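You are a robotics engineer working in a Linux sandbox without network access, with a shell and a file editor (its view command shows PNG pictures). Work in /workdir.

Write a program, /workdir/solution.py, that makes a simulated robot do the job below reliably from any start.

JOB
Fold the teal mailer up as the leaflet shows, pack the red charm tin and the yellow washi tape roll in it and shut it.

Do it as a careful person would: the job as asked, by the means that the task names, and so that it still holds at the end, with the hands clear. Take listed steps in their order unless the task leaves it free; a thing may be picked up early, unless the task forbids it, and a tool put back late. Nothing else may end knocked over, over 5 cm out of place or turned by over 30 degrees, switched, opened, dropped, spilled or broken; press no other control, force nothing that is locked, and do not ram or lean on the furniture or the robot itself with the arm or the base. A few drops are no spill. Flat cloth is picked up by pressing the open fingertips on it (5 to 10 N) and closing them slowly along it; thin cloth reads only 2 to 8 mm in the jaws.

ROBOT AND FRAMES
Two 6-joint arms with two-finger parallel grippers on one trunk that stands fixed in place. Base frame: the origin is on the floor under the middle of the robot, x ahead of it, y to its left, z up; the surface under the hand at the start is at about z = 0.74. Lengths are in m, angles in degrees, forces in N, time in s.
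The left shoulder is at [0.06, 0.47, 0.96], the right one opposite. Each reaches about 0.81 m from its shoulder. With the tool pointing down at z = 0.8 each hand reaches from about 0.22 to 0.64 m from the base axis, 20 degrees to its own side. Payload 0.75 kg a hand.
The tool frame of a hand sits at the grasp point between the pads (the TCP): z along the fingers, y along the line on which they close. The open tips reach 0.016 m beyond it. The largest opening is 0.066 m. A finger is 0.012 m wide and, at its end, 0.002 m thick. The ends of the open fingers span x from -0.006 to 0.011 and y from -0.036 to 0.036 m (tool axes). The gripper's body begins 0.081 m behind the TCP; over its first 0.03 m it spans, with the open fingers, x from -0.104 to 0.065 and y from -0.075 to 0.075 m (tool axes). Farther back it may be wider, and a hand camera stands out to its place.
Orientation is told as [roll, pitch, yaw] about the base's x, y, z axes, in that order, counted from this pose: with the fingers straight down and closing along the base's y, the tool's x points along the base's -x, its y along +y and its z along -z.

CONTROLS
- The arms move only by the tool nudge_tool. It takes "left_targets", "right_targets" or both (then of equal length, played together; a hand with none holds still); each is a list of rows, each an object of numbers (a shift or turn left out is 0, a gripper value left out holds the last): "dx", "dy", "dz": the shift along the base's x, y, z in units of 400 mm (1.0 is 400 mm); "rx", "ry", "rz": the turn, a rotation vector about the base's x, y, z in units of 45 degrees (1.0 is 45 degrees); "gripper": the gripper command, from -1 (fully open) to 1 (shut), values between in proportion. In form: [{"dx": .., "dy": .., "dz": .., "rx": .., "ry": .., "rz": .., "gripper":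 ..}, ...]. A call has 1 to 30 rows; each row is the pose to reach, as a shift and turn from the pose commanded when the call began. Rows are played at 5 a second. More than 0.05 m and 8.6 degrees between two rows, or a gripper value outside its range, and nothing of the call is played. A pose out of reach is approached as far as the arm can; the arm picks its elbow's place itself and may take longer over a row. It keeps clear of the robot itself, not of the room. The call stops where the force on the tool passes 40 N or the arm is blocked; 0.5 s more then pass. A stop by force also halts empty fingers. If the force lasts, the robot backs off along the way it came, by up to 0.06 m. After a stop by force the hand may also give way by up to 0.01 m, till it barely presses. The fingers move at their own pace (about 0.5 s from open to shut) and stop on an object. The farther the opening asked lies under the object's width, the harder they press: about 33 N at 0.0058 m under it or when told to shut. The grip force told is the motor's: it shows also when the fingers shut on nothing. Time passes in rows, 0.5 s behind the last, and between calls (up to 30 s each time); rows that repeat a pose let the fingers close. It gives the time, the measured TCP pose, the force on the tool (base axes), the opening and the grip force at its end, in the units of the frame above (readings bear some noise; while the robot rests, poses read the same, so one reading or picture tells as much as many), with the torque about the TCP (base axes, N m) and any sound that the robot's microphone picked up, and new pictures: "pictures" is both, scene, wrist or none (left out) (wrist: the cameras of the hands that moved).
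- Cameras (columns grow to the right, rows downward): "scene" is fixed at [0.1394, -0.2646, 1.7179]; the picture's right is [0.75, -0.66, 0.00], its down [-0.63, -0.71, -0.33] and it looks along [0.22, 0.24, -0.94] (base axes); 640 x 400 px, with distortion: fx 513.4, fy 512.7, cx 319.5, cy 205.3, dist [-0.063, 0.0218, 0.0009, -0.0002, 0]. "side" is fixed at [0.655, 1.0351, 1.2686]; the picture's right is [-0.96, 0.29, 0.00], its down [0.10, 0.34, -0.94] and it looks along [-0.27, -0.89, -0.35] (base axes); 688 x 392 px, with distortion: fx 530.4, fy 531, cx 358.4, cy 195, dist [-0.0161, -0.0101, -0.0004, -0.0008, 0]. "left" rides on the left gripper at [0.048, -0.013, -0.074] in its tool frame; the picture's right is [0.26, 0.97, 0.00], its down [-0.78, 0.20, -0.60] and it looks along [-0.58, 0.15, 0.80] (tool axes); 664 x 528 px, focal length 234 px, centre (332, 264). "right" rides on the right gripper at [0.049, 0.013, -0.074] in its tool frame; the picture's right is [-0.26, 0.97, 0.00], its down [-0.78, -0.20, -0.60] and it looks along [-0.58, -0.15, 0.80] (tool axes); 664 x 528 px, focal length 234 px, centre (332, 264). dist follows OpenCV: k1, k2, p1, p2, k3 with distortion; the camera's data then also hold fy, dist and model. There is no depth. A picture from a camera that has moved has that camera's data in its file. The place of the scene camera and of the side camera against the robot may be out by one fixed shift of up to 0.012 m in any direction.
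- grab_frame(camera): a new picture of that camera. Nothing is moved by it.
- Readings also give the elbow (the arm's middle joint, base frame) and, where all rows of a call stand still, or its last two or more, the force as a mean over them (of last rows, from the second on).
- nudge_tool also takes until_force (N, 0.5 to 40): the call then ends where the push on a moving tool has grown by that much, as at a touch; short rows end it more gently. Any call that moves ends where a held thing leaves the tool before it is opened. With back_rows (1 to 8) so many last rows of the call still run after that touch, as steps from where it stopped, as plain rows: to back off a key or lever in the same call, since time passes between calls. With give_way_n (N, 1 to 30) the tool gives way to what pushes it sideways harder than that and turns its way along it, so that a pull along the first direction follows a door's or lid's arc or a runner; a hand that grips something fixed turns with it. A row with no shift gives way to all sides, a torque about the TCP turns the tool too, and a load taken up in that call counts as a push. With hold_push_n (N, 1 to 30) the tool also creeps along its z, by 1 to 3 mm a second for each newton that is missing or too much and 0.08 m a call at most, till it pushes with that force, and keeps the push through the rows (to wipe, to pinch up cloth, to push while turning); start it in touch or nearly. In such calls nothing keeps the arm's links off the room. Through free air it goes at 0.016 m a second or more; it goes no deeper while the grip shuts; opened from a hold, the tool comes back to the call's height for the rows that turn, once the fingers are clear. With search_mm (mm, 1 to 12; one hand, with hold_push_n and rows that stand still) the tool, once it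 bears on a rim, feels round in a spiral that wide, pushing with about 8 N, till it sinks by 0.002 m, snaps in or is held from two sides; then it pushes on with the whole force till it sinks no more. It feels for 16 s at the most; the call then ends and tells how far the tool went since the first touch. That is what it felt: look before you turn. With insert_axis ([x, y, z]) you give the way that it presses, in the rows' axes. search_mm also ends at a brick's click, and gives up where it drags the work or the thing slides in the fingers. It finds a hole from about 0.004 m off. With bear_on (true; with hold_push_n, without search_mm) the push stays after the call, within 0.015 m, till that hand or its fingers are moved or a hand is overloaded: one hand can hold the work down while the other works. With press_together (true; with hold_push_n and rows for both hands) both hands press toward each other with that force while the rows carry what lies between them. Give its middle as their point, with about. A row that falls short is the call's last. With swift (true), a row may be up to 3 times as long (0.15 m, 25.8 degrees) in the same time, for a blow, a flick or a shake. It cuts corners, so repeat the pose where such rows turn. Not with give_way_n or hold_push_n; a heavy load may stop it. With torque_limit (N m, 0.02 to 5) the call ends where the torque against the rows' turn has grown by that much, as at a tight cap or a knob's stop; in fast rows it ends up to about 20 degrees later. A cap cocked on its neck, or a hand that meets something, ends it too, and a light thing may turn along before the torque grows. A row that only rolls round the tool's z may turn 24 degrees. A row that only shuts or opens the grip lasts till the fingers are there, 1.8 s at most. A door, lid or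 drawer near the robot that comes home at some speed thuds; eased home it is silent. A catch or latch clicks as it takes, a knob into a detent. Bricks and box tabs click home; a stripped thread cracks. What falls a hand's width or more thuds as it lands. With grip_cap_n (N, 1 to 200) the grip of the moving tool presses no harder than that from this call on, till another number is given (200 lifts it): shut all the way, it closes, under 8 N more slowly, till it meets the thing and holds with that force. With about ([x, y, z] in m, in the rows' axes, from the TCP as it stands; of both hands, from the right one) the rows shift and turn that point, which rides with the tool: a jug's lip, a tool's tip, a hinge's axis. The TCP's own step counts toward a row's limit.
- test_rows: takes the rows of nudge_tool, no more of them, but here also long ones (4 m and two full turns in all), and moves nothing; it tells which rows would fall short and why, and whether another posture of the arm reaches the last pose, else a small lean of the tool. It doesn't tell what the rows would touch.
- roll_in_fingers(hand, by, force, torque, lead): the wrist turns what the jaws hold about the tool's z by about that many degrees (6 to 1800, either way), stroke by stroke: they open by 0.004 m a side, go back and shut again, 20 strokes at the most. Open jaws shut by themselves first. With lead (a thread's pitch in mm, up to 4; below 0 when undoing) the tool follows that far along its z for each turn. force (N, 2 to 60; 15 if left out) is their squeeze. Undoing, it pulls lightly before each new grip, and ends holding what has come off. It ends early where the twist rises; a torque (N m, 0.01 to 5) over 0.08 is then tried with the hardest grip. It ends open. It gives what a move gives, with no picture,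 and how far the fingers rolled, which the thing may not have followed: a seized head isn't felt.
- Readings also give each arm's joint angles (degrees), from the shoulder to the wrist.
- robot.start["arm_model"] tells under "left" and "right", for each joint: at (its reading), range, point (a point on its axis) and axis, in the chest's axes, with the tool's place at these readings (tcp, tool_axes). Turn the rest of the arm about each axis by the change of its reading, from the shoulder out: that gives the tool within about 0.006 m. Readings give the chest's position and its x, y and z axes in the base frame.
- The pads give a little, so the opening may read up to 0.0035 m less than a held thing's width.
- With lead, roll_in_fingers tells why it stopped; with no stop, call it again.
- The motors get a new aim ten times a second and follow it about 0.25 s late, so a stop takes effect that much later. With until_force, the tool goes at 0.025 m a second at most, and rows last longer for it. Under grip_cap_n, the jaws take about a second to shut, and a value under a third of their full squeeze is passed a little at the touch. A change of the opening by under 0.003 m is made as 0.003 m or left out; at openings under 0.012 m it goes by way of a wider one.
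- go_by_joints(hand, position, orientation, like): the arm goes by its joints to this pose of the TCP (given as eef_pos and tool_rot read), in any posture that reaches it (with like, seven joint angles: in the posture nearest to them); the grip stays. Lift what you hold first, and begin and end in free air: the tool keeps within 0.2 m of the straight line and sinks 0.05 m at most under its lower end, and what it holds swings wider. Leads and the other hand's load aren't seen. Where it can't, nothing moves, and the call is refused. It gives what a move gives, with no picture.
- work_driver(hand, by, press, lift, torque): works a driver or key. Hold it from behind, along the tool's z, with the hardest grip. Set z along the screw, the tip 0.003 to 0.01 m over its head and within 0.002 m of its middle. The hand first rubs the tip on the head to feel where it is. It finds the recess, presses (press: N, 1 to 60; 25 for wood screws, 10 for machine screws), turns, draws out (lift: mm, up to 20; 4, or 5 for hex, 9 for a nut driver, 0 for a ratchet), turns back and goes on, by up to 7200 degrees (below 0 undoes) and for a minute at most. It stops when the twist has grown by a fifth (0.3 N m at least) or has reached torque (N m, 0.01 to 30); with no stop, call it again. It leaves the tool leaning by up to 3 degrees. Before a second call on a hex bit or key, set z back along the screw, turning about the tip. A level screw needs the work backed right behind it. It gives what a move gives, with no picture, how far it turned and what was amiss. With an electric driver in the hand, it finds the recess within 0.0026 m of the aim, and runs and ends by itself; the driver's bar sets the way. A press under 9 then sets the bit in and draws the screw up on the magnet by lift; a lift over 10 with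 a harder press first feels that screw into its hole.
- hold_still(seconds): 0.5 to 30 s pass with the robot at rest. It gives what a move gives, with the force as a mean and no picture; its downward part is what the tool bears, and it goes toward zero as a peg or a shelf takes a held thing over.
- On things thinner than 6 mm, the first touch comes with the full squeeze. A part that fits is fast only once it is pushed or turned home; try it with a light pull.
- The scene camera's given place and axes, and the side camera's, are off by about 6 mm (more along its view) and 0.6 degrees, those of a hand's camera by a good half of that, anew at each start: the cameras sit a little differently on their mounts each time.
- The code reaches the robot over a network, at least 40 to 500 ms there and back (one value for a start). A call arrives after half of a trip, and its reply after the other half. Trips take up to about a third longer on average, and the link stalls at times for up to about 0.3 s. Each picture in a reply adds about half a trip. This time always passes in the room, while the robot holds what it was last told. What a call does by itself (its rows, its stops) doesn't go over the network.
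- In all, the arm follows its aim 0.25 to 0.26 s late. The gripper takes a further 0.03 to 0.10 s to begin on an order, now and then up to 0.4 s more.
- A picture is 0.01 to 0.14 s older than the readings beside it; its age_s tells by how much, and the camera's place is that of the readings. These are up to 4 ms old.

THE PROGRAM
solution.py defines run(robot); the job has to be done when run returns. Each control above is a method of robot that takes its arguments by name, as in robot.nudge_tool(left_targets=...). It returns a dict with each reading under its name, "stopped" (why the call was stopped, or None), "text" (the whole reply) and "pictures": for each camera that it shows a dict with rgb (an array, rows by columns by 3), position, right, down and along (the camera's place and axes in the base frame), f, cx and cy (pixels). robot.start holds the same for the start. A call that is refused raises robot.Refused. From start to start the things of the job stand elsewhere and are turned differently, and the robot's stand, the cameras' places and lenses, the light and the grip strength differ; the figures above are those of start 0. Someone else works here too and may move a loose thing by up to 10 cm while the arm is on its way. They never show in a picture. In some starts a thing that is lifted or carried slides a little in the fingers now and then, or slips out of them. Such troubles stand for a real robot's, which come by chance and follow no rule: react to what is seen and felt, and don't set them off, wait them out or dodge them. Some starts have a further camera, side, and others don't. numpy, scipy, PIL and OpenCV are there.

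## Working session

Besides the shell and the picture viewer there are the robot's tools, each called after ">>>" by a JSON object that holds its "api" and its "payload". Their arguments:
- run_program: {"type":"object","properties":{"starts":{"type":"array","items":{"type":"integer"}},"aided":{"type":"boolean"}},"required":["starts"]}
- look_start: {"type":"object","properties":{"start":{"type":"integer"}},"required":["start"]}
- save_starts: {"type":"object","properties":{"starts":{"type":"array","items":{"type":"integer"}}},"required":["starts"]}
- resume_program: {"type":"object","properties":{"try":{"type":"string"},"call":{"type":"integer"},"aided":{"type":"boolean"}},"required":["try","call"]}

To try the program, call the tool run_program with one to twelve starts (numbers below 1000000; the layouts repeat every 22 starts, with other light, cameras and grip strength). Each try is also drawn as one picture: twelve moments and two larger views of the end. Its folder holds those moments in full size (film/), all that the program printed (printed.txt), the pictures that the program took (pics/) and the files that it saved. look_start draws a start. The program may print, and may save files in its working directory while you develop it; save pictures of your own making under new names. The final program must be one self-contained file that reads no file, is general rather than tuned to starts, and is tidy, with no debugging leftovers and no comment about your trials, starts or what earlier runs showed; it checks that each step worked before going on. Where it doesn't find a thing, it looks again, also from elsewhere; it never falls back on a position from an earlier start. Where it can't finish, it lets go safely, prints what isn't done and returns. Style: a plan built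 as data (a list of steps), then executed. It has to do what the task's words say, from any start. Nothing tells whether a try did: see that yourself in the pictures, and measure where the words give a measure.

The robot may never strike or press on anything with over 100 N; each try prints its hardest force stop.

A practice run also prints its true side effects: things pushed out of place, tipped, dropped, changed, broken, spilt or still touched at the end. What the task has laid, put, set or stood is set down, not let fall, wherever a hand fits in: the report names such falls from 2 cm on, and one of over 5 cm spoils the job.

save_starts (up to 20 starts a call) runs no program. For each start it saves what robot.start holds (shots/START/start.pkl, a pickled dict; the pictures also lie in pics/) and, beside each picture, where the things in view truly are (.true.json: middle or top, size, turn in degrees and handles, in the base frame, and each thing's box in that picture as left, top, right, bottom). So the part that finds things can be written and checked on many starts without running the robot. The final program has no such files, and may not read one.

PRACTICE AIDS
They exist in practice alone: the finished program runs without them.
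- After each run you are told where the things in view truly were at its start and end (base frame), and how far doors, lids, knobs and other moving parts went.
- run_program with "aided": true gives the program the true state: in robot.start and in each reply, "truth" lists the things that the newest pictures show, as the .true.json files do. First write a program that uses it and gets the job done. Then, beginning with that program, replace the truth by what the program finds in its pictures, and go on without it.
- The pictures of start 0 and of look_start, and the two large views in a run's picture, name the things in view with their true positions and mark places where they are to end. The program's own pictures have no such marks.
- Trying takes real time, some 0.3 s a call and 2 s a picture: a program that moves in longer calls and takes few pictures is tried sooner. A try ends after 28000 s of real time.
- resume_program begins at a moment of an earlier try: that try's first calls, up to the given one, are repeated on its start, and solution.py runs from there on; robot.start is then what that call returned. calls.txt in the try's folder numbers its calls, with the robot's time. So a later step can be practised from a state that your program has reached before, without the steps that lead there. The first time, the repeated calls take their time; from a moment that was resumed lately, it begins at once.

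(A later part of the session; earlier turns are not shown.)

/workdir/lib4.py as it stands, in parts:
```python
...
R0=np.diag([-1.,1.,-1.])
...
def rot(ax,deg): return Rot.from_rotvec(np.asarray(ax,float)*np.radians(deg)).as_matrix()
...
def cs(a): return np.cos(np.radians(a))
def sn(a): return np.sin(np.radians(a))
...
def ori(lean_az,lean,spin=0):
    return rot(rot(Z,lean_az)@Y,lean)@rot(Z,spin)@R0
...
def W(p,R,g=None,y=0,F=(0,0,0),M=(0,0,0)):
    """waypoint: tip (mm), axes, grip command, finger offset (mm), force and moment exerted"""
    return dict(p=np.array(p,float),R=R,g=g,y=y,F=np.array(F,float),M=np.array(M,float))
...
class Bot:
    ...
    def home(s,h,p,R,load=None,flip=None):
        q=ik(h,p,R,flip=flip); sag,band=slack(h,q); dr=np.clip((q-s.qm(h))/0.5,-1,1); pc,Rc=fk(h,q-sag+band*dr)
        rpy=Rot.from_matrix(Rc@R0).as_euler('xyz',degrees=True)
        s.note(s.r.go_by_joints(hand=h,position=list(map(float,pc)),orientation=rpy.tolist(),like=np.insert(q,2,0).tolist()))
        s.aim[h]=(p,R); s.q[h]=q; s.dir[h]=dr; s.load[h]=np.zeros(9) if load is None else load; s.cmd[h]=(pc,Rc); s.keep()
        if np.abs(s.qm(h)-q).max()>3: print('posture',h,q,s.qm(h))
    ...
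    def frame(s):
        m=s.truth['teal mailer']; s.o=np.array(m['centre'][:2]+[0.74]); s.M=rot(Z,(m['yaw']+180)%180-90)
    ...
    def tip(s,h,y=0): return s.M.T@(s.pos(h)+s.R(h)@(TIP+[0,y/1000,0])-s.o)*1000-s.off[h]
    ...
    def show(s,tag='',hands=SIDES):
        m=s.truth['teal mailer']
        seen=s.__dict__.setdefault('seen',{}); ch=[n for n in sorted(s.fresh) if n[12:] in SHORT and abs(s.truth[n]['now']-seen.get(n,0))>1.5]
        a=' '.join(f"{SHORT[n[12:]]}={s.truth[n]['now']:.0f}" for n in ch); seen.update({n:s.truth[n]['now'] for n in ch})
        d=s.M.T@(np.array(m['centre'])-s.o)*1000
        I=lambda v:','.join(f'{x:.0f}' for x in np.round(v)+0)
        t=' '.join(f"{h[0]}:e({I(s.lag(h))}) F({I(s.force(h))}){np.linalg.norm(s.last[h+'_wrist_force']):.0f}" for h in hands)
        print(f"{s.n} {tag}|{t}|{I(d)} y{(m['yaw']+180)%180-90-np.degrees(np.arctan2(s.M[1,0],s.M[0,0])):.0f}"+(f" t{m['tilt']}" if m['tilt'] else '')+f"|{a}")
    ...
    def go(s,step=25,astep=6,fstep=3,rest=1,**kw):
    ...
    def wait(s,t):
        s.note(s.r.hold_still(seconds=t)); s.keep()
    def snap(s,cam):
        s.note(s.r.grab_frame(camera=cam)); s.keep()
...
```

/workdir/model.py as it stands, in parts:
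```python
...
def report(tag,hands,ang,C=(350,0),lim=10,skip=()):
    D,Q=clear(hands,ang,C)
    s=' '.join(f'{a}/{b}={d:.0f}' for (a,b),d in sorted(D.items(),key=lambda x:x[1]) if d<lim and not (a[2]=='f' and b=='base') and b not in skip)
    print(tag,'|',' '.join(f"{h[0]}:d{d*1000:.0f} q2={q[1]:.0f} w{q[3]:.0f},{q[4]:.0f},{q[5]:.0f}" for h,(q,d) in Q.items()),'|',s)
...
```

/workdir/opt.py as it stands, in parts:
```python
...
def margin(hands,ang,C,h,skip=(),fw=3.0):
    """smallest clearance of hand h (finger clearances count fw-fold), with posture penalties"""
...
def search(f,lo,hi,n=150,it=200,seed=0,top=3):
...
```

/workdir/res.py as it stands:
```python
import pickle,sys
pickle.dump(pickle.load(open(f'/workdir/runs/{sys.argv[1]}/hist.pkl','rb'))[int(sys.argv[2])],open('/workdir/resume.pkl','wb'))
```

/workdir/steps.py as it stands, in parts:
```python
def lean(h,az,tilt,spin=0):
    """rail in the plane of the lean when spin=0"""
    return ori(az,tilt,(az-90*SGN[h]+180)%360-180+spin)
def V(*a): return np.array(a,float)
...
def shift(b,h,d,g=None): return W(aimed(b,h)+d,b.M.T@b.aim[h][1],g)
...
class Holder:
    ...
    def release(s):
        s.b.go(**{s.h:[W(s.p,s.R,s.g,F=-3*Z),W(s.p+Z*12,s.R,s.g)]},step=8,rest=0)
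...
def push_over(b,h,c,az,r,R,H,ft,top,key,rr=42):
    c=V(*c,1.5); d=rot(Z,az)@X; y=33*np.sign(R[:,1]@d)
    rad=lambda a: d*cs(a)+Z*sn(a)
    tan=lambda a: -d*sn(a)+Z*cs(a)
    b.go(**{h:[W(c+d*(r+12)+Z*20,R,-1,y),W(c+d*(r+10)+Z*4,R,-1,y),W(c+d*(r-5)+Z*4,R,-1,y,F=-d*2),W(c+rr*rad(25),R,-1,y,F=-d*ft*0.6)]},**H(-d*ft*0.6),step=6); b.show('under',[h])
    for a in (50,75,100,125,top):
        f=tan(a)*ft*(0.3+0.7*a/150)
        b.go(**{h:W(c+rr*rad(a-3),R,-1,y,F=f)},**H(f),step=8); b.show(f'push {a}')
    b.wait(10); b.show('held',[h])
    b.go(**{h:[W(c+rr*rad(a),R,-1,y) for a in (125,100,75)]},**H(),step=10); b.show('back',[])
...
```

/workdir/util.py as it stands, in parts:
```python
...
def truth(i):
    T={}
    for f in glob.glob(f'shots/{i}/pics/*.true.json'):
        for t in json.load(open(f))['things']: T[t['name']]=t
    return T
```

View /workdir/start0/pics/000_scene.png

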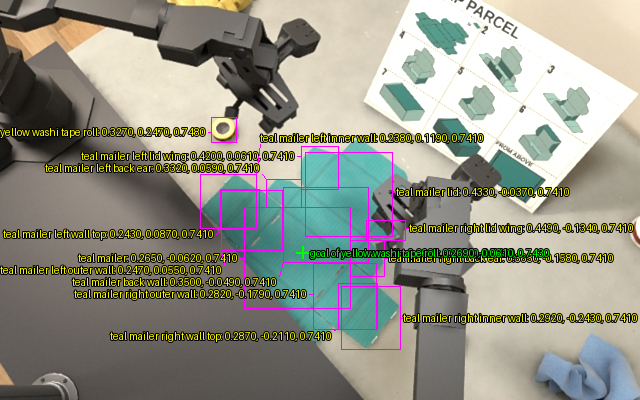

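```bash
cd /workdir && ls runs/034_start19 runs/034_start19/pics; cat runs/034_start19/printed.txt | head -30; cat mont.py; cat util.py; cat model.py; cat opt.py
```

```text
runs/034_start19:
calls.txt
film
film.png
hist.pkl
log.pkl
pics
printed.txt
solution.py

runs/034_start19/pics:
103_left.json
103_left.png
107_left.json
107_left.png
109_left.json
109_left.png
111_left.json
111_left.png
113_scene.json
113_scene.png
78 pressed w0.0 g22|l:e(1,-1,-1) F(1,-2,-9)16|2,-2,1 y0|B=84 F=87 eLB=-8 eLF=-15 eRF=-13
81 up12 w0.0 g22|l:e(0,0,0) F(1,-2,2)9|2,-1,11 y0 t4|
83 open6 w5.9 g0|l:e(0,0,1) F(2,-3,-1)8|1,2,10 y0 t4|B=82
85 back w5.9 g0|l:e(0,0,0) F(-1,1,1)10|1,22,24 y0 t8|oL=-2
87 end||1,83,68 y0 t13|oL=-8
Traceback (most recent call last):
  File "solution.py", line 328, in run
    b.go(left=shift(b,'left',V(0,60,50))); b.snap('scene'); b.show('end',[]); assert b.truth['teal mailer']['centre'][2]<0.745
                                                                                     ^^^^^^^^^^^^^^^^^^^^^^^^^^^^^^^^^^^^^^^^^
AssertionError
import sys, cv2, numpy as np
def mont(files, out, cols, scale=1.0, labels=None):
    ims=[]
    for i,f in enumerate(files):
        im=cv2.imread(f) if isinstance(f,str) else f
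        if im is None: im=np.zeros((100,100,3),np.uint8)
        im=cv2.resize(im,None,fx=scale,fy=scale,interpolation=cv2.INTER_AREA if scale<1 else cv2.INTER_CUBIC)
        if labels: 
            cv2.putText(im,str(labels[i]),(4,18),0,0.6,(0,0,0),3); cv2.putText(im,str(labels[i]),(4,18),0,0.6,(0,255,255),1)
        ims.append(im)
    h=max(i.shape[0] for i in ims); w=max(i.shape[1] for i in ims)
    rows=(len(ims)+cols-1)//cols
    M=np.zeros((rows*h,cols*w,3),np.uint8)
    for k,im in enumerate(ims):
        M[k//cols*h:k//cols*h+im.shape[0],k%cols*w:k%cols*w+im.shape[1]]=im
    cv2.imwrite(out,M)
if __name__=='__main__':
    out=sys.argv[1]; cols=int(sys.argv[2]); sc=float(sys.argv[3]); fs=sys.argv[4:]
    mont(fs,out,cols,sc,[f.split('/')[-1][:-4] for f in fs])
import json, cv2, numpy as np, glob, pickle
from mont import mont
def loadpic(base):
    c=json.load(open(base+'.json'))
    c={k:(np.array(v) if isinstance(v,list) else v) for k,v in c.items()}
    c['rgb']=cv2.imread(base+'.png')[:,:,::-1].copy()
    return c
def project(c,P):
    P=np.asarray(P,float); d=P-c['position']
    z=d@c['along']; x=d@c['right']/z; y=d@c['down']/z
    if 'dist' in c:
        k1,k2,p1,p2,k3=c['dist']; r2=x*x+y*y; s=1+r2*(k1+r2*(k2+r2*k3))
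        x,y=x*s+2*p1*x*y+p2*(r2+2*x*x), y*s+p1*(r2+2*y*y)+2*p2*x*y
    return np.stack([c['f']*x+c['cx'],c.get('fy',c['f'])*y+c['cy']],-1)
def topdown(c,z=0.743,x0=0.05,x1=0.85,y0=-0.6,y1=0.6,res=0.002):
    xs=np.arange(x1,x0,-res); ys=np.arange(y1,y0,-res)
    X,Y=np.meshgrid(xs,ys,indexing='ij')
    uv=project(c,np.stack([X,Y,np.full_like(X,z)],-1)).astype(np.float32)
    return cv2.remap(c['rgb'],uv[...,0],uv[...,1],cv2.INTER_CUBIC)
def truth(i):
    T={}
    for f in glob.glob(f'shots/{i}/pics/*.true.json'):
        for t in json.load(open(f))['things']: T[t['name']]=t
    return T
from lib4 import *
from scipy.spatial import ConvexHull
def sym(pts): return pts+[(u,-v) for u,v in pts[::-1]]
PAN={'base':(None,None,None,[(-56.5,-88.2),(56.5,-88.2),(56.5,88.2),(-56.5,88.2)]),
 'F':('base',(-56.5,0),Y,[(-56.5,85),(-115,85),(-115,-85),(-56.5,-85)]),
 'B':('base',(56.5,0),-Y,[(56.5,85),(115.5,85),(115.5,-85),(56.5,-85)]),
 'Lid':('B',(115.5,0),-Y,sym([(115.5,77),(225.3,77)])),
 'T':('Lid',(225.3,0),-Y,sym([(225.3,73),(261,72),(273,66),(278,54)]))}
for s,k in ((1,'L'),(-1,'R')):
    m=lambda P,a=1:[(a*u,s*v) for u,v in P]
    ear=[(59.5,85),(59.5,134),(63,137),(96.5,137),(109.5,113.5),(112,85)]
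    PAN['e'+k+'F']=('F',(0,s*85),s*X,m(ear,-1)); PAN['e'+k+'B']=('B',(0,s*85),s*X,m(ear))
    PAN['o'+k]=('base',(0,s*88.2),s*X,m([(-56.5,88.2),(56.5,88.2),(56.5,147.3),(-56.5,147.3)]))
    PAN['t'+k]=('o'+k,(0,s*147.3),s*X,m([(-55,147.3),(55,147.3),(55,154.1),(-55,154.1)]))
    PAN['i'+k]=('t'+k,(0,s*154.1),s*X,m([(-53,154.1),(53,154.1),(51,211.5),(-51,211.5)]))
    PAN['w'+k]=('Lid',(0,s*77),s*X,m([(117,77),(117,86),(123,101),(139,117),(167,129),(199,128),(216,80),(216,77)]))
def frames(ang):
    T={}
    for n,(par,c,ax,_) in PAN.items():
        if par is None: T[n]=(np.eye(3),np.zeros(3)); continue
        c=np.array([*c,1.5]); A=rot(ax,ang.get(n,0)); R,t=T[par]; T[n]=(R@A,R@(c-A@c)+t)
    return T
def place(ang,n,u,v,z=1.5):
    R,t=frames(ang)[n]; return R@[u,v,z]+t
def fill(poly,d=5):
    P=np.array(poly,float); out=[P[i]+(P[(i+1)%len(P)]-P[i])*t for i in range(len(P)) for t in np.arange(0,1,d/2/np.linalg.norm(P[(i+1)%len(P)]-P[i]))]
    g=np.array([(u,v) for u in np.arange(P[:,0].min(),P[:,0].max(),d) for v in np.arange(P[:,1].min(),P[:,1].max(),d)])
    E=ConvexHull(P).equations; g=g[(g@E[:,:2].T+E[:,2]).max(1)<0]
    P=np.vstack([out,g]); return np.c_[P,np.full(len(P),1.5)]
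PTS={n:fill(p[3]) for n,p in PAN.items()}
def bx(x0,x1,y0,y1,z0,z1): return np.array([[x,y,z] for x in (x0,x1) for y in (y0,y1) for z in (z0,z1)],float)
from functools import lru_cache
@lru_cache(None)
def parts(h,w):
    P={}
    for s in (1,-1):
        a=w/2
        P['f+' if s>0 else 'f-']=np.array([[x,s*y,16] for x in (-3,7) for y in (a,a+2)]+[[x,s*y,-60] for x in (-34,20) for y in (a+7,a+33)]+[[x,s*y,-80] for x in (-25,20) for y in (a+7,a+33)],float)
    P['rail']=bx(-22,22,-75,75,-100,-78); P['motor']=bx(-28,28,-25,25,-215,-81); P['block']=bx(-108,-40,-23,23,-148,-98)
    y=-13*SGN[h]; P['cam']=bx(25,65,y-10,y+10,-92,-68)
    out={}
    for n,V in P.items():
        H=ConvexHull(V); S=np.vstack([V[a]+(V[b]-V[a])*np.linspace(0,1,12)[:,None] for t in H.simplices for a,b in ((t[0],t[1]),(t[1],t[2]),(t[0],t[2]))])
        out[n]=(np.unique(np.round(H.equations,4),axis=0),np.unique(np.round(S),axis=0))
    return out
def tcp(w): return w['p']-w['R']@(TIP*1000+[0,w['y'],0])
def width(w): return int(round((1-w['g'])*33))
def dist(E,P): return (P@E[:,:3].T+E[:,3]).max(1).min()
def clear(hands,ang,C=(350,0)):
    """all clearances (mm) and arm postures"""
    T=frames(ang); D={}; Q={}; o=np.array([C[0],C[1],740.]); M=rot(Z,C[2] if len(C)>2 else 0)
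    for h,w in hands.items():
        p=tcp(w); R=w['R']; q=ik(h,(M@p+o)/1000,M@R); Q[h]=(q,np.linalg.norm((M@p+o)/1000-L3*M@R[:,2]-SH[h]))
        for n,(E,S) in parts(h,width(w)).items():
            S=S@R.T+p
            if n[0]!='f': D[h[0]+'.'+n,'table']=S[:,2].min()
            D[h[0]+'.'+n,'slab']=np.maximum(S@M[0]+C[0]-180,S[:,2]-93).min()
            for k,(A,t) in T.items(): D[h[0]+'.'+n,k]=dist(E,(PTS[k]@A.T+t-p)@R)-1.5
            if h=='left' and 'right' in hands:
                v=hands['right']
                for k,(E2,S2) in parts('right',width(v)).items():
                    D['l.'+n,'r.'+k]=min(dist(E2,(S-tcp(v))@v['R']),dist(E,(S2@v['R'].T+tcp(v)-p)@R))
    return D,Q
def report(tag,hands,ang,C=(350,0),lim=10,skip=()):
    D,Q=clear(hands,ang,C)
    s=' '.join(f'{a}/{b}={d:.0f}' for (a,b),d in sorted(D.items(),key=lambda x:x[1]) if d<lim and not (a[2]=='f' and b=='base') and b not in skip)
    print(tag,'|',' '.join(f"{h[0]}:d{d*1000:.0f} q2={q[1]:.0f} w{q[3]:.0f},{q[4]:.0f},{q[5]:.0f}" for h,(q,d) in Q.items()),'|',s)
def lean(h,az,tilt,spin=0):
    """rail in the plane of the lean when spin=0"""
    return ori(az,tilt,(az-90*SGN[h]+180)%360-180+spin)
exec(open('/workdir/model.py').read()); exec(open('/workdir/steps.py').read())
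def margin(hands,ang,C,h,skip=(),fw=3.0):
    """smallest clearance of hand h (finger clearances count fw-fold), with posture penalties"""
    D,Q=clear(hands,ang,C); m=[]
    for (a,b),d in D.items():
        if not (a[0]==h[0] or b[:2]==h[0]+'.'): continue
        if a[2]=='f':
            if b in skip or b=='base': continue
            m.append((d*fw if '.' not in b else d,a,b))
        else: m.append((d,a,b))
    q,d=Q[h]
    m+=[((0.585-d)*1000,'reach',''),((abs(q[4])-8)*2.5,'sing',''),((110-abs(q[4]))*2,'q6',''),((178-abs(q[5]))*2,'q7',''),((178-abs(q[3]))*2,'q5','')]
    return min(m)
def search(f,lo,hi,n=150,it=200,seed=0,top=3):
    r=np.random.default_rng(seed); lo=np.array(lo,float); hi=np.array(hi,float)
    P=sorted(((f(x),x) for x in lo+(hi-lo)*r.random((n,len(lo)))),key=lambda t:-t[0][0])[:top]
    for v,x in P:
        s=0.12
        for i in range(it//top):
            y=np.clip(x+(hi-lo)*s*r.standard_normal(len(lo)),lo,hi); w=f(y)
            if w[0]>v[0]: v,x=w,y
            else: s=max(s*0.96,0.01)
        print(np.round(x),'%.0f'%v[0],v[1:])
```

```bash
cd /workdir && python3 mont.py v/m.png 2 1.0 runs/034_start19/pics/103_left.png runs/034_start19/pics/107_left.png runs/034_start19/pics/109_left.png runs/034_start19/pics/111_left.png
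```

```text
(no output)
```

View /workdir/v/m.png

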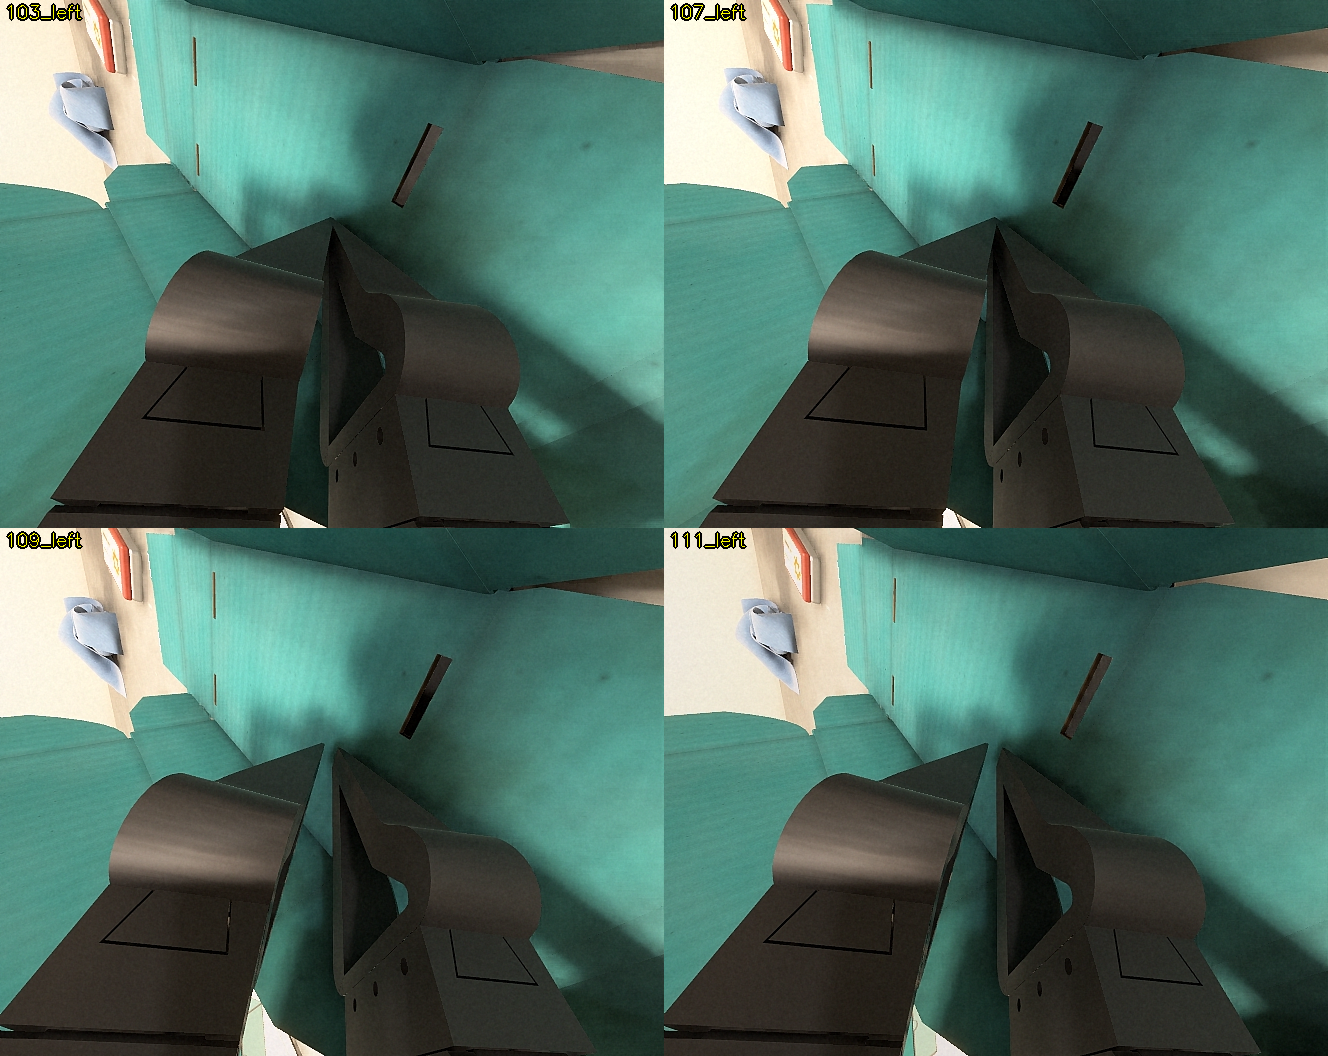

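```bash
cd /workdir && head -20 runs/023_start19/printed.txt; head -12 runs/023_start19/calls.txt | cut -c1-150; cat runs/033_start19/printed.txt | head -40
```

```text
8 drag|l:e(1,3,1) F(-2,-3,-9)7 r:e(1,0,0) F(-2,-1,-10)12|-17,-15,2 y1|
at [333.  23.] -4.0
19 pre|l:e(0,-2,0) F(-4,0,-15)17 r:e(1,-4,0) F(2,10,-7)23|1,-3,1 y0|
22 a 39 r 53|r:e(1,1,3) F(-1,5,-3)6|1,-3,1 y0|eRB=39
23 rest||1,-3,1 y0|eRB=14
27 wedge|l:e(4,0,0) F(-5,2,-19)22 r:e(9,-10,-1) F(1,11,0)14|5,-1,1 y3|B=5 eRB=44
28 b20|r:e(11,-10,-5) F(3,10,-1)15|5,-1,1 y4|B=10 eRB=43
29 b40|r:e(13,-12,-6) F(2,12,-2)17|5,-1,1 y4|B=28 eRB=43
30 b60|r:e(15,-13,-5) F(-1,11,-6)15|5,-1,1 y4|B=49 eRB=38
31 b80|r:e(16,-13,-3) F(-6,7,-2)14|5,-1,1 y4|B=69 eRB=37
32 b100|r:e(19,-14,-2) F(1,19,-8)12|5,-1,1 y4|B=87 eRB=35
35 out||5,-1,1 y4|B=44 eRB=22
43 drag|l:e(4,5,-1) F(1,-4,-9)21 r:e(2,-1,0) F(-3,0,-7)9|-8,-70,2 y-24|eRB=21
at [328. -45.] -24.0
52 behind|l:e(6,5,-1) F(-1,-2,-15)21 r:e(61,-19,10) F(-13,8,-10)20|6,29,4 y15 t2|B=50 eLF=2 oL=3 Lid=-7 eRB=21 wR=13
53 d70|l:e(8,8,-1) F(0,-2,-14)21 r:e(59,-15,16) F(-15,9,-13)17|4,30,7 y15 t4|B=59 eLB=-2 eLF=4 oL=4 Lid=-10 eRB=21 wR=25 T=-2
  STOPPED stopped in row 4 (right hand): the arm was blocked (hand on something outside); the comman
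54 d90|l:e(0,0,0) F(0,0,0)3 r:e(0,0,0) F(0,0,0)13|1,31,9 y14 t5|B=58 eLB=-2 eLF=4 oL=5 Lid=-4 eRB=21 wR=14 T=-2
  STOPPED stopped in row 12 (right hand): the arm was blocked (hand on something outside); the comma
55 d110|l:e(0,0,0) F(0,0,0)4 r:e(0,0,0) F(0,0,0)2|-2,33,6 y14 t3|B=58 eLF=3 oL=3 Lid=-4 eRB=21 wR=14 T=-2
1 1.3 s go_by_joints
2 2.9 s go_by_joints
3 3.0 s grab_frame
4 4.2 s go_by_joints
5 5.6 s go_by_joints
6 7.2 s nudge_tool
7 8.6 s nudge_tool
8 10.8 s nudge_tool
9 11.8 s nudge_tool
10 13.0 s nudge_tool
11 13.1 s grab_frame
12 16.5 s go_by_joints
42 at|r:e(0,0,0) F(1,1,-2)9|0,0,1 y0|B=44 eRB=22
43 grip 2.0|r:e(2,2,1) F(-1,-2,1)4|-4,3,4 y0 t2|B=48 eRB=15
44 carried|r:e(1,1,3) F(1,1,-3)7|70,-21,7 y0 t3|B=71 eRB=6
45 p151 3.1|r:e(1,0,0) F(2,2,-2)7|62,-21,4 y3 t2|B=142 eRB=-20
46 held|r:e(-1,0,-2) F(2,2,-4)6|60,-22,5 y3 t2|B=145 eRB=-23
47 up|r:e(0,-1,0) F(2,3,-3)9|59,-26,14 y6 t5|B=90 eRB=12 oR=2
50 end||58,-26,1 y5|eRB=3
63 pre|l:e(-1,-1,-1) F(-6,-4,-16)21 r:e(1,-1,0) F(9,2,-6)16|0,-3,1 y0|B=84 eLB=-8 oR=0
66 a 34 r 59|r:e(-1,0,-1) F(6,-6,9)11|0,-3,1 y0|F=35
67 rest||0,-3,1 y0|F=12
68 under|r:e(-10,3,-3) F(10,6,-7)9|0,-3,1 y0|F=26
69 push 50|l:e(0,-1,-1) F(-2,1,-9)15 r:e(-7,4,0) F(7,3,-2)9|1,-2,2 y-1|F=46
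70 push 75|l:e(0,-1,-1) F(-4,3,-8)14 r:e(-3,5,3) F(6,2,-3)12|1,-2,1 y-1|F=69
71 push 100|l:e(1,-1,-1) F(-6,4,-7)15 r:e(-2,4,4) F(3,-4,-1)11|1,-2,1 y-1|F=92
72 push 125|l:e(1,-1,-1) F(-6,4,-7)15 r:e(0,2,1) F(3,-2,-3)11|1,-2,1 y-1|F=120
73 push 155|l:e(1,-1,-1) F(-2,1,-8)15 r:e(-3,1,4) F(7,5,-11)26|1,-2,1 y0|F=144 eLF=-26 eRF=-18
74 held|r:e(-1,2,2) F(7,5,-11)19|2,-2,1 y0|F=147 eLF=-32 eRF=-28
75 back||2,-2,1 y0|F=87 eLF=-15 eRF=-13
79 end||0,81,71 y0 t12|B=80 oL=-9 tL=-2
Traceback (most recent call last):
  File "solution.py", line 325, in run
    back_over(b); rise(b,['right'],40); front_wall(b)
                                        ~~~~~~~~~~^^^
  File "solution.py", line 289, in front_wall
    rise(b,[h],60); H.release(); b.go(left=shift(b,'left',V(0,80,70)),right=shift(b,h,V(30,-200,30))); b.snap('scene'); b.show('end',[]); assert b.ang('F')>70 and b.truth['teal mailer']['centre'][2]<0.745
                                                                                                                                                 ^^^^^^^^^^^^^^^^^^^^^^^^^^^^^^^^^^^^^^^^^^^^^^^^^^^^^^^^^^^
AssertionError
```

```bash
cd /workdir && cat > e23.py <<'EOF'
def run(robot):
    b=Bot(robot); h='left'; b.home('right',np.array([0.33,-0.3,0.95]),R0)
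    for N in (7,11,15,19):
        for tilt,spin in ((25,0),(35,0),(44,0)):
            H=Holder(b,h,(5,58,3),lean(h,90,tilt,spin),N=N,up=25)
            b.go(**H(),rest=3); b.go(**H(X*0.3*N)); b.go(**H(-X*0.3*N)); b.go(**H(),rest=2); b.wait(2); b.snap('scene'); b.show(f'N{N} t{tilt} z{b.tip(h)[2]:.1f} {b.off[h][2]:.1f}',[h])
            H.release(); b.go(left=shift(b,h,Z*10)); b.snap('scene')
            if b.truth['teal mailer']['centre'][2]>0.744: b.show('STUCK'); return
EOF
cat lib4.py steps.py e23.py > solution.py; python3 res.py 023_start19 11
```

```text
(no output)
```

>>> {"api": "resume_program", "payload": {"try": "023_start19", "call": 11, "aided": true}}

```text
start 19: the program ran to its end; ended at 55 s after 37 calls; force stops 0; side effects: swap box is still touched; swap box left inner is still touched; picture: runs/035_start19/film.png
truly, at the start (base frame, m): teal mailer middle [0.351, 0.036, 0.741], turned -95.0 degrees; red charm tin middle [0.399, -0.3, 0.749], turned -104.0 degrees; teal mailer inside top [0.355, 0.035, 0.743], turned -95.0 degrees; yellow washi tape roll middle [0.412, 0.369, 0.748], turned -105.0 degrees; teal mailer left wall top middle [0.363, 0.186, 0.741], turned to 0.0 degrees (shut 90.0, open 0.0); teal mailer left inner wall middle [0.366, 0.218, 0.741], turned to 0.0 degrees (shut 90.0, open 0.0); teal mailer left outer wall middle [0.361, 0.153, 0.741], turned to -0.0 degrees (shut 90.0, open 0.0); teal mailer left back ear middle [0.444, 0.138, 0.741], turned to 0.0 degrees (shut 90.0, open 0.0); teal mailer left front ear middle [0.275, 0.152, 0.741], turned to -0.0 degrees (shut 90.0, open 0.0); teal mailer left lid wing middle [0.53, 0.12, 0.741], turned to 0.0 degrees (shut 90.0, open 0.0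); teal mailer back wall middle [0.437, 0.029, 0.741], turned to -0.0 degrees (shut 90.0, open 0.0); teal mailer front wall middle [0.265, 0.043, 0.741], turned to 0.0 degrees (shut 90.0, open 0.0); teal mailer right wall top middle [0.338, -0.115, 0.741], turned to 0.0 degrees (shut 90.0, open 0.0); teal mailer right inner wall middle [0.336, -0.147, 0.741], turned to 0.0 degrees (shut 90.0, open 0.0); teal mailer right outer wall middle [0.341, -0.082, 0.741], turned to -0.0 degrees (shut 90.0, open 0.0); teal mailer right front ear middle [0.257, -0.067, 0.741], turned to -0.0 degrees (shut 90.0, open 0.0)
truly, at the end (base frame, m): teal mailer middle [0.337, 0.02, 0.759], turned -94.0 degrees; red charm tin middle [0.399, -0.3, 0.749], turned -104.0 degrees; teal mailer inside top [0.341, 0.019, 0.76], turned -94.0 degrees; yellow washi tape roll middle [0.412, 0.369, 0.748], turned -105.0 degrees; teal mailer left outer wall middle [0.346, 0.137, 0.769], turned to -1.0 degrees (shut 90.0, open 0.0); teal mailer left back ear middle [0.43, 0.122, 0.766], turned to 0.0 degrees (shut 90.0, open 0.0); teal mailer left wall top middle [0.348, 0.169, 0.772], turned to -0.1 degrees (shut 90.0, open 0.0); teal mailer left inner wall middle [0.351, 0.202, 0.774], turned to 0.2 degrees (shut 90.0, open 0.0); teal mailer back wall middle [0.423, 0.013, 0.755], turned to 0.8 degrees (shut 90.0, open 0.0); teal mailer left front ear middle [0.261, 0.135, 0.772], turned to 0.0 degrees (shut 90.0, open 0.0); teal mailer front wall middle [0.252, 0.026, 0.762], turned to 0.1 degrees (shut 90.0, open 0.0); teal mailer left lid wing middle [0.515, 0.105, 0.762], turned to 0.0 degrees (shut 90.0, open 0.0); teal mailer lid middle [0.507, 0.007, 0.753], turned to 0.3 degrees (shut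 90.0, open 0.0); teal mailer right back ear middle [0.413, -0.096, 0.745], turned to 0.1 degrees (shut 90.0, open 0.0); teal mailer right outer wall middle [0.328, -0.098, 0.748], turned to 1.8 degrees (shut 90.0, open 0.0); teal mailer right front ear middle [0.244, -0.083, 0.752], turned to -0.0 degrees (shut 90.0, open 0.0)
truly, parts that move: teal mailer left wall top turns from 90 (shut) to 0 (open) degrees: 0 at the start, -0.2 to 0 on the way, -0.1 at the end; teal mailer left inner wall turns from 90 (shut) to 0 (open) degrees: 0 at the start, 0 to 0.3 on the way, 0.2 at the end; teal mailer left outer wall turns from 90 (shut) to 0 (open) degrees: -0 at the start, -1 to 0.1 on the way, -1 at the end; teal mailer left back ear turns from 90 (shut) to 0 (open) degrees: 0 at the start, 0 to 0 on the way, 0 at the end; teal mailer left front ear turns from 90 (shut) to 0 (open) degrees: -0 at the start, -0 to -0 on the way, 0 at the end; teal mailer left lid wing turns from 90 (shut) to 0 (open) degrees: 0 at the start, 0 to 0 on the way, 0 at the end; teal mailer back wall turns from 90 (shut) to 0 (open) degrees: -0 at the start, -0 to 1.1 on the way, 0.8 at the end; teal mailer front wall turns from 90 (shut) to 0 (open) degrees: 0 at the start, 0 to 0.1 on the way, 0.1 at the end
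21 N7 t25 z3.0 -2.3|l:e(1,-1,0) F(0,0,-11)14|-16,-16,1 y1|
33 N7 t35 z2.9 -3.4|l:e(3,-1,0) F(-2,2,-6)12|-12,-18,1 y0|
45 N7 t44 z2.3 -4.6|l:e(3,-1,-1) F(-3,3,-2)10|-10,-19,1 y0|
48 STUCK|l:e(0,0,0) F(-1,2,4)9 r:e(-1,-3,0) F(1,1,-1)2|-13,-17,19 y1 t6|oR=2
```

```bash
cd /workdir && cat > e23.py <<'EOF'
def run(robot):
    b=Bot(robot); h='left'; b.home('right',np.array([0.33,-0.3,0.95]),R0)
    for tilt,spin,N in ((20,0,18),(26,0,18),(31,0,18),(35,0,12),(35,0,18),(35,-90,18),(39,0,12),(42,-90,12),(50,-90,12),(55,0,10)):
            b.frame(); H=Holder(b,h,(5,40,3),lean(h,90,tilt,spin),N=N,up=25)
            b.go(**H(),rest=3); b.go(**H(X*0.3*N)); b.go(**H(-X*0.3*N)); b.go(**H(),rest=2); b.wait(2); b.snap('scene'); b.show(f'N{N} t{tilt} z{b.tip(h)[2]:.1f} {b.off[h][2]:.1f}',[h])
            H.release(); b.go(left=shift(b,h,Z*10)); b.snap('scene')
            if b.truth['teal mailer']['centre'][2]>0.744: b.show('STUCK'); return
EOF
cat lib4.py steps.py e23.py > solution.py; python3 res.py 023_start19 11
```

```text
(no output)
```

>>> {"api": "resume_program", "payload": {"try": "023_start19", "call": 11, "aided": true}}

```text
start 19: the program ran to its end; ended at 162 s after 121 calls; force stops 0; side effects: none; picture: runs/036_start19/film.png
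truly, at the start (base frame, m): teal mailer middle [0.351, 0.036, 0.741], turned -95.0 degrees; red charm tin middle [0.399, -0.3, 0.749], turned -104.0 degrees; teal mailer inside top [0.355, 0.035, 0.743], turned -95.0 degrees; yellow washi tape roll middle [0.412, 0.369, 0.748], turned -105.0 degrees; teal mailer left wall top middle [0.363, 0.186, 0.741], turned to 0.0 degrees (shut 90.0, open 0.0); teal mailer left inner wall middle [0.366, 0.218, 0.741], turned to 0.0 degrees (shut 90.0, open 0.0); teal mailer left outer wall middle [0.361, 0.153, 0.741], turned to -0.0 degrees (shut 90.0, open 0.0); teal mailer left back ear middle [0.444, 0.138, 0.741], turned to 0.0 degrees (shut 90.0, open 0.0); teal mailer left front ear middle [0.275, 0.152, 0.741], turned to -0.0 degrees (shut 90.0, open 0.0); teal mailer left lid wing middle [0.53, 0.12, 0.741], turned to 0.0 degrees (shut 90.0, open 0.0); teal mailer back wall middle [0.437, 0.029, 0.741], turned to -0.0 degrees (shut 90.0, open 0.0); teal mailer front wall middle [0.265, 0.043, 0.741], turned to 0.0 degrees (shut 90.0, open 0.0); teal mailer right wall top middle [0.338, -0.115, 0.741], turned to 0.0 degrees (shut 90.0, open 0.0); teal mailer right inner wall middle [0.336, -0.147, 0.741], turned to 0.0 degrees (shut 90.0, open 0.0); teal mailer right outer wall middle [0.341, -0.082, 0.741], turned to -0.0 degrees (shut 90.0, open 0.0); teal mailer right front ear middle [0.257, -0.067, 0.741], turned to -0.0 degrees (shut 90.0, open 0.0)
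truly, at the end (base frame, m): teal mailer middle [0.345, 0.006, 0.742], turned -94.0 degrees; red charm tin middle [0.399, -0.3, 0.749], turned -104.0 degrees; teal mailer inside top [0.349, 0.006, 0.743], turned -94.0 degrees; yellow washi tape roll middle [0.412, 0.369, 0.748], turned -105.0 degrees; teal mailer left outer wall middle [0.353, 0.124, 0.742], turned to 0.0 degrees (shut 90.0, open 0.0); teal mailer back wall middle [0.431, 0.0, 0.742], turned to -0.0 degrees (shut 90.0, open 0.0); teal mailer left back ear middle [0.437, 0.11, 0.742], turned to 0.1 degrees (shut 90.0, open 0.0); teal mailer left wall top middle [0.356, 0.157, 0.742], turned to -0.2 degrees (shut 90.0, open 0.0); teal mailer front wall middle [0.259, 0.012, 0.742], turned to 0.2 degrees (shut 90.0, open 0.0); teal mailer left front ear middle [0.268, 0.122, 0.742], turned to 0.0 degrees (shut 90.0, open 0.0); teal mailer left inner wall middle [0.358, 0.189, 0.742], turned to 0.3 degrees (shut 90.0, open 0.0); teal mailer left lid wing middle [0.523, 0.092, 0.742], turned to 0.0 degrees (shut 90.0, open 0.0); teal mailer lid middle [0.515, -0.006, 0.742], turned to 0.0 degrees (shut 90.0, open 0.0); teal mailer right outer wall middle [0.336, -0.111, 0.742], turned to 0.1 degrees (shut 90.0, open 0.0); teal mailer right back ear middle [0.421, -0.109, 0.742], turned to 0.0 degrees (shut 90.0, open 0.0); teal mailer right front ear middle [0.252, -0.097, 0.742], turned to 0.1 degrees (shut 90.0, open 0.0)
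truly, parts that move: teal mailer left wall top turns from 90 (shut) to 0 (open) degrees: 0 at the start, -0.4 to 0 on the way, -0.2 at the end; teal mailer left inner wall turns from 90 (shut) to 0 (open) degrees: 0 at the start, 0 to 0.6 on the way, 0.3 at the end; teal mailer left outer wall turns from 90 (shut) to 0 (open) degrees: -0 at the start, -0.1 to 0.2 on the way, 0 at the end; teal mailer left back ear turns from 90 (shut) to 0 (open) degrees: 0 at the start, 0 to 0.1 on the way, 0.1 at the end; teal mailer left front ear turns from 90 (shut) to 0 (open) degrees: -0 at the start, -0 to -0 on the way, 0 at the end; teal mailer left lid wing turns from 90 (shut) to 0 (open) degrees: 0 at the start, 0 to 0 on the way, 0 at the end; teal mailer back wall turns from 90 (shut) to 0 (open) degrees: -0 at the start, -0 to 0.1 on the way, -0 at the end; teal mailer front wall turns from 90 (shut) to 0 (open) degrees: 0 at the start, 0 to 0.2 on the way, 0.2 at the end
21 N18 t20 z2.6 -1.9|l:e(0,0,0) F(1,-1,-21)29|0,-1,1 y0|
33 N18 t26 z2.6 -2.4|l:e(0,0,0) F(0,0,-25)28|1,-1,1 y0|
45 N18 t31 z2.7 -2.8|l:e(1,-1,0) F(0,0,-17)27|2,-2,1 y0|
57 N12 t35 z2.6 -3.5|l:e(1,-1,0) F(-1,1,-14)20|1,-2,1 y0|
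69 N18 t35 z2.6 -3.6|l:e(0,0,0) F(-1,1,-19)29|1,-3,1 y0|
81 N18 t35 z2.8 0.2|l:e(0,0,0) F(1,-2,-19)29|2,-2,1 y0|
93 N12 t39 z2.4 -3.9|l:e(1,-1,-1) F(-1,1,-10)22|1,-2,1 y0|
105 N12 t42 z2.9 -0.3|l:e(1,0,0) F(2,-2,-11)22|3,-3,1 y0|
117 N12 t50 z2.6 -0.6|l:e(3,-1,0) F(-5,7,-6)17|0,0,1 y0|
129 N10 t55 z0.6 8.1|l:e(-1,0,-2) F(0,2,-5)21|0,0,2 y0|
```

```bash
cd /workdir
cat > t.py <<'EOF'
exec(open('/workdir/opt.py').read())
for hv,hl in ((58,34),(62,33)):
  L=W((5,hv,3),lean('left',90,hl),1)
  for v in (50,40,30):
    R=rot(X,18)@ori(180,12,90); y=33*np.sign(R[:,1]@-X)
    report(f'lift {hv} {v}',{'left':L,'right':W((-115,v,0),R,-1,y)},{'B':84},(390,-10),lim=22,skip=('F','table'))
    report(f'lift35',{'left':L,'right':W((-104,v,33),R,-1,y)},{'B':84,'F':35},(390,-10),lim=22,skip=('F','table'))
  R=rot(X,15)@ori(180,22,90); y=33*np.sign(R[:,1]@-X)
  for a in (25,90,150):
    report(f'push {a}',{'left':L,'right':W(V(-56.5,25,1.5)+42*(-X*cs(a)+Z*sn(a)),R,-1,y)},{'B':84,'F':a+3},(390,-10),lim=22,skip=('F','table'))
EOF
python3 t.py
```

```text
lift 58 50 | l:d454 q2=42 w55,31,-3 r:d489 q2=44 w-7,31,-17 | l.block/wL=-20 l.rail/r.rail=14 l.f+/oL=15 l.f+/eLB=17 l.block/Lid=17 l.rail/r.f-=19 l.f+/wL=19 l.f-/wL=19 l.f-/eLB=20 l.f-/Lid=21
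lift35 | l:d454 q2=42 w55,31,-3 r:d494 q2=41 w-6,35,-20 | l.block/wL=-20 l.rail/r.f-=8 l.f+/oL=15 l.f+/eLB=17 l.block/Lid=17 l.rail/r.rail=18 l.f+/wL=19 l.f-/wL=19 l.f-/eLB=20 l.f-/Lid=21 l.f-/r.f-=21
lift 58 40 | l:d454 q2=42 w55,31,-3 r:d480 q2=43 w-7,29,-18 | l.block/wL=-20 l.f+/oL=15 l.rail/r.rail=16 l.f+/eLB=17 l.block/Lid=17 l.f+/wL=19 l.f-/wL=19 l.rail/r.f-=19 l.f-/eLB=20 l.f-/Lid=21
lift35 | l:d454 q2=42 w55,31,-3 r:d485 q2=40 w-5,34,-20 | l.block/wL=-20 l.rail/r.f-=9 l.f+/oL=15 l.f+/eLB=17 l.block/Lid=17 l.f+/wL=19 l.f-/wL=19 l.f-/eLB=20 l.f-/Lid=21
lift 58 30 | l:d454 q2=42 w55,31,-3 r:d471 q2=42 w-7,28,-18 | l.block/wL=-20 l.f+/oL=15 l.f+/eLB=17 l.block/Lid=17 l.f+/wL=19 l.f-/wL=19 l.f-/eLB=20 l.f-/Lid=21
lift35 | l:d454 q2=42 w55,31,-3 r:d476 q2=38 w-5,33,-21 | l.block/wL=-20 l.rail/r.f-=12 l.f+/oL=15 l.f+/eLB=17 l.block/Lid=17 l.f+/wL=19 l.f-/wL=19 l.f-/eLB=20 l.f-/Lid=21
push 25 | l:d454 q2=42 w55,31,-3 r:d470 q2=39 w-28,32,1 | l.block/wL=-20 l.f+/oL=15 l.rail/r.f-=16 l.f+/eLB=17 l.block/Lid=17 l.f+/wL=19 l.f-/wL=19 l.f-/eLB=20 l.f-/Lid=21
push 90 | l:d454 q2=42 w55,31,-3 r:d487 q2=39 w-23,35,-8 | l.block/wL=-20 l.cam/eLF=12 l.rail/r.f-=13 l.f+/oL=15 l.f+/eLB=17 l.block/Lid=17 l.f+/wL=19 l.f-/wL=19 l.f-/eLB=20 l.f-/Lid=21
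push 150 | l:d454 q2=42 w55,31,-3 r:d504 q2=44 w-20,35,-13 | l.block/wL=-20 l.f+/eLF=-1 l.f-/eLF=10 l.rail/r.f-=11 l.rail/r.block=12 l.f+/oL=15 r.f-/B=16 l.f+/eLB=17 l.block/Lid=17 r.rail/Lid=18 r.f-/Lid=18 l.rail/r.motor=19 l.f+/wL=19 l.f-/wL=19 l.f-/eLB=20 l.f-/Lid=21 l.rail/r.rail=21
lift 62 50 | l:d453 q2=42 w53,31,-2 r:d489 q2=44 w-7,31,-17 | l.block/wL=-19 l.f+/oL=13 l.rail/r.rail=14 l.f+/eLB=18 l.block/Lid=19 l.rail/r.f-=19 l.f+/wL=19 l.f-/wL=19 l.f-/eLB=20 l.f-/Lid=21
lift35 | l:d453 q2=42 w53,31,-2 r:d494 q2=41 w-6,35,-20 | l.block/wL=-19 l.rail/r.f-=8 l.f+/oL=13 l.f+/eLB=18 l.rail/r.rail=18 l.block/Lid=19 l.f+/wL=19 l.f-/wL=19 l.f-/eLB=20 l.f-/Lid=21
lift 62 40 | l:d453 q2=42 w53,31,-2 r:d480 q2=43 w-7,29,-18 | l.block/wL=-19 l.f+/oL=13 l.rail/r.rail=17 l.f+/eLB=18 l.block/Lid=19 l.f+/wL=19 l.f-/wL=19 l.rail/r.f-=20 l.f-/eLB=20 l.f-/Lid=21
lift35 | l:d453 q2=42 w53,31,-2 r:d485 q2=40 w-5,34,-20 | l.block/wL=-19 l.rail/r.f-=9 l.f+/oL=13 l.f+/eLB=18 l.block/Lid=19 l.f+/wL=19 l.f-/wL=19 l.f-/eLB=20 l.f-/Lid=21
lift 62 30 | l:d453 q2=42 w53,31,-2 r:d471 q2=42 w-7,28,-18 | l.block/wL=-19 l.f+/oL=13 l.f+/eLB=18 l.block/Lid=19 l.f+/wL=19 l.f-/wL=19 l.f-/eLB=20 l.f-/Lid=21
lift35 | l:d453 q2=42 w53,31,-2 r:d476 q2=38 w-5,33,-21 | l.block/wL=-19 l.rail/r.f-=13 l.f+/oL=13 l.f+/eLB=18 l.block/Lid=19 l.f+/wL=19 l.f-/wL=19 l.f-/eLB=20 l.f-/Lid=21
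push 25 | l:d453 q2=42 w53,31,-2 r:d470 q2=39 w-28,32,1 | l.block/wL=-19 l.f+/oL=13 l.rail/r.f-=17 l.f+/eLB=18 l.block/Lid=19 l.f+/wL=19 l.f-/wL=19 l.f-/eLB=20 l.f-/Lid=21
push 90 | l:d453 q2=42 w53,31,-2 r:d487 q2=39 w-23,35,-8 | l.block/wL=-19 l.f+/oL=13 l.cam/eLF=14 l.rail/r.f-=14 l.f+/eLB=18 l.block/Lid=19 l.f+/wL=19 l.f-/wL=19 l.f-/eLB=20 l.f-/Lid=21
push 150 | l:d453 q2=42 w53,31,-2 r:d504 q2=44 w-20,35,-13 | l.block/wL=-19 l.f+/eLF=-0 l.f-/eLF=7 l.rail/r.block=12 l.rail/r.f-=12 l.f+/oL=13 r.f-/B=16 l.f+/eLB=18 r.rail/Lid=18 r.f-/Lid=18 l.block/Lid=19 l.f+/wL=19 l.f-/wL=19 l.rail/r.motor=20 l.f-/eLB=20 l.f-/Lid=21
```

```bash
cd /workdir && cat > t.py <<'EOF'
exec(open('/workdir/opt.py').read())
R1=rot(X,18)@ori(180,12,90); y1=33*np.sign(R1[:,1]@-X)
R2=rot(X,15)@ori(180,22,90); y2=33*np.sign(R2[:,1]@-X)
v=35
ST=[(W((-115,v,0),R1,-1,y1),0),(W((-104,v,33),R1,-1,y1),35)]+[(W(V(-56.5,15,1.5)+42*(-X*cs(a)+Z*sn(a)),R2,-1,y2),a+3) for a in (90,144)]
def f(x):
    u,vv,az,t,sp=x; L=W((u,vv,3),lean('left',az,t,sp),1)
    t_y=np.degrees(np.arcsin(abs(L['R'][2,1])))
    m=min(margin({'left':L,'right':w},{'B':84,'F':a,'eLF':-20*(a>140)},(390,-10),'left',fw=2) for w,a in ST)
    return min(m,((40-t_y)*3,'stick',''))
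search(f,(-5,40,70,20,-180),(25,75,130,52,180),n=120,it=240,top=4)
EOF
time python3 t.py
```

```text
[ 4. 70. 86. 42. 25.] 5 ('l.f+', 'oL')
[  8.  74.  71.  42. 116.] 1 ('l.f-', 'oL')
[ 11.  63.  82.  50. -76.] 5 ('l.cam', 'iL')
[ 21.  64. 104.  37.  12.] 7 ('l.f+', 'eLF')
real	0m18.543s
user	0m18.657s
sys	0m0.064s
```

```bash
cd /workdir && sed -i "s/'left',fw=2)/'left',skip=('oL','tL','iL'),fw=2)/" t.py && sed -i 's/n=120,it=240,top=4/n=200,it=600,top=5/' t.py && time python3 t.py
```

```text
[ 6. 71. 86. 40. 20.] 9 ('stick', '')
[ 2. 74. 78. 40. 23.] 8 ('l.block', 'wL')
[  6.  69.  77.  44. 111.] 7 ('l.f+', 'F')
[ 14.  72.  89.  47. -80.] 9 ('l.cam', 'iL')
[ 18.  68. 104.  31.  15.] 4 ('l.rail', 'Lid')
real	0m37.768s
user	0m37.862s
sys	0m0.076s
```

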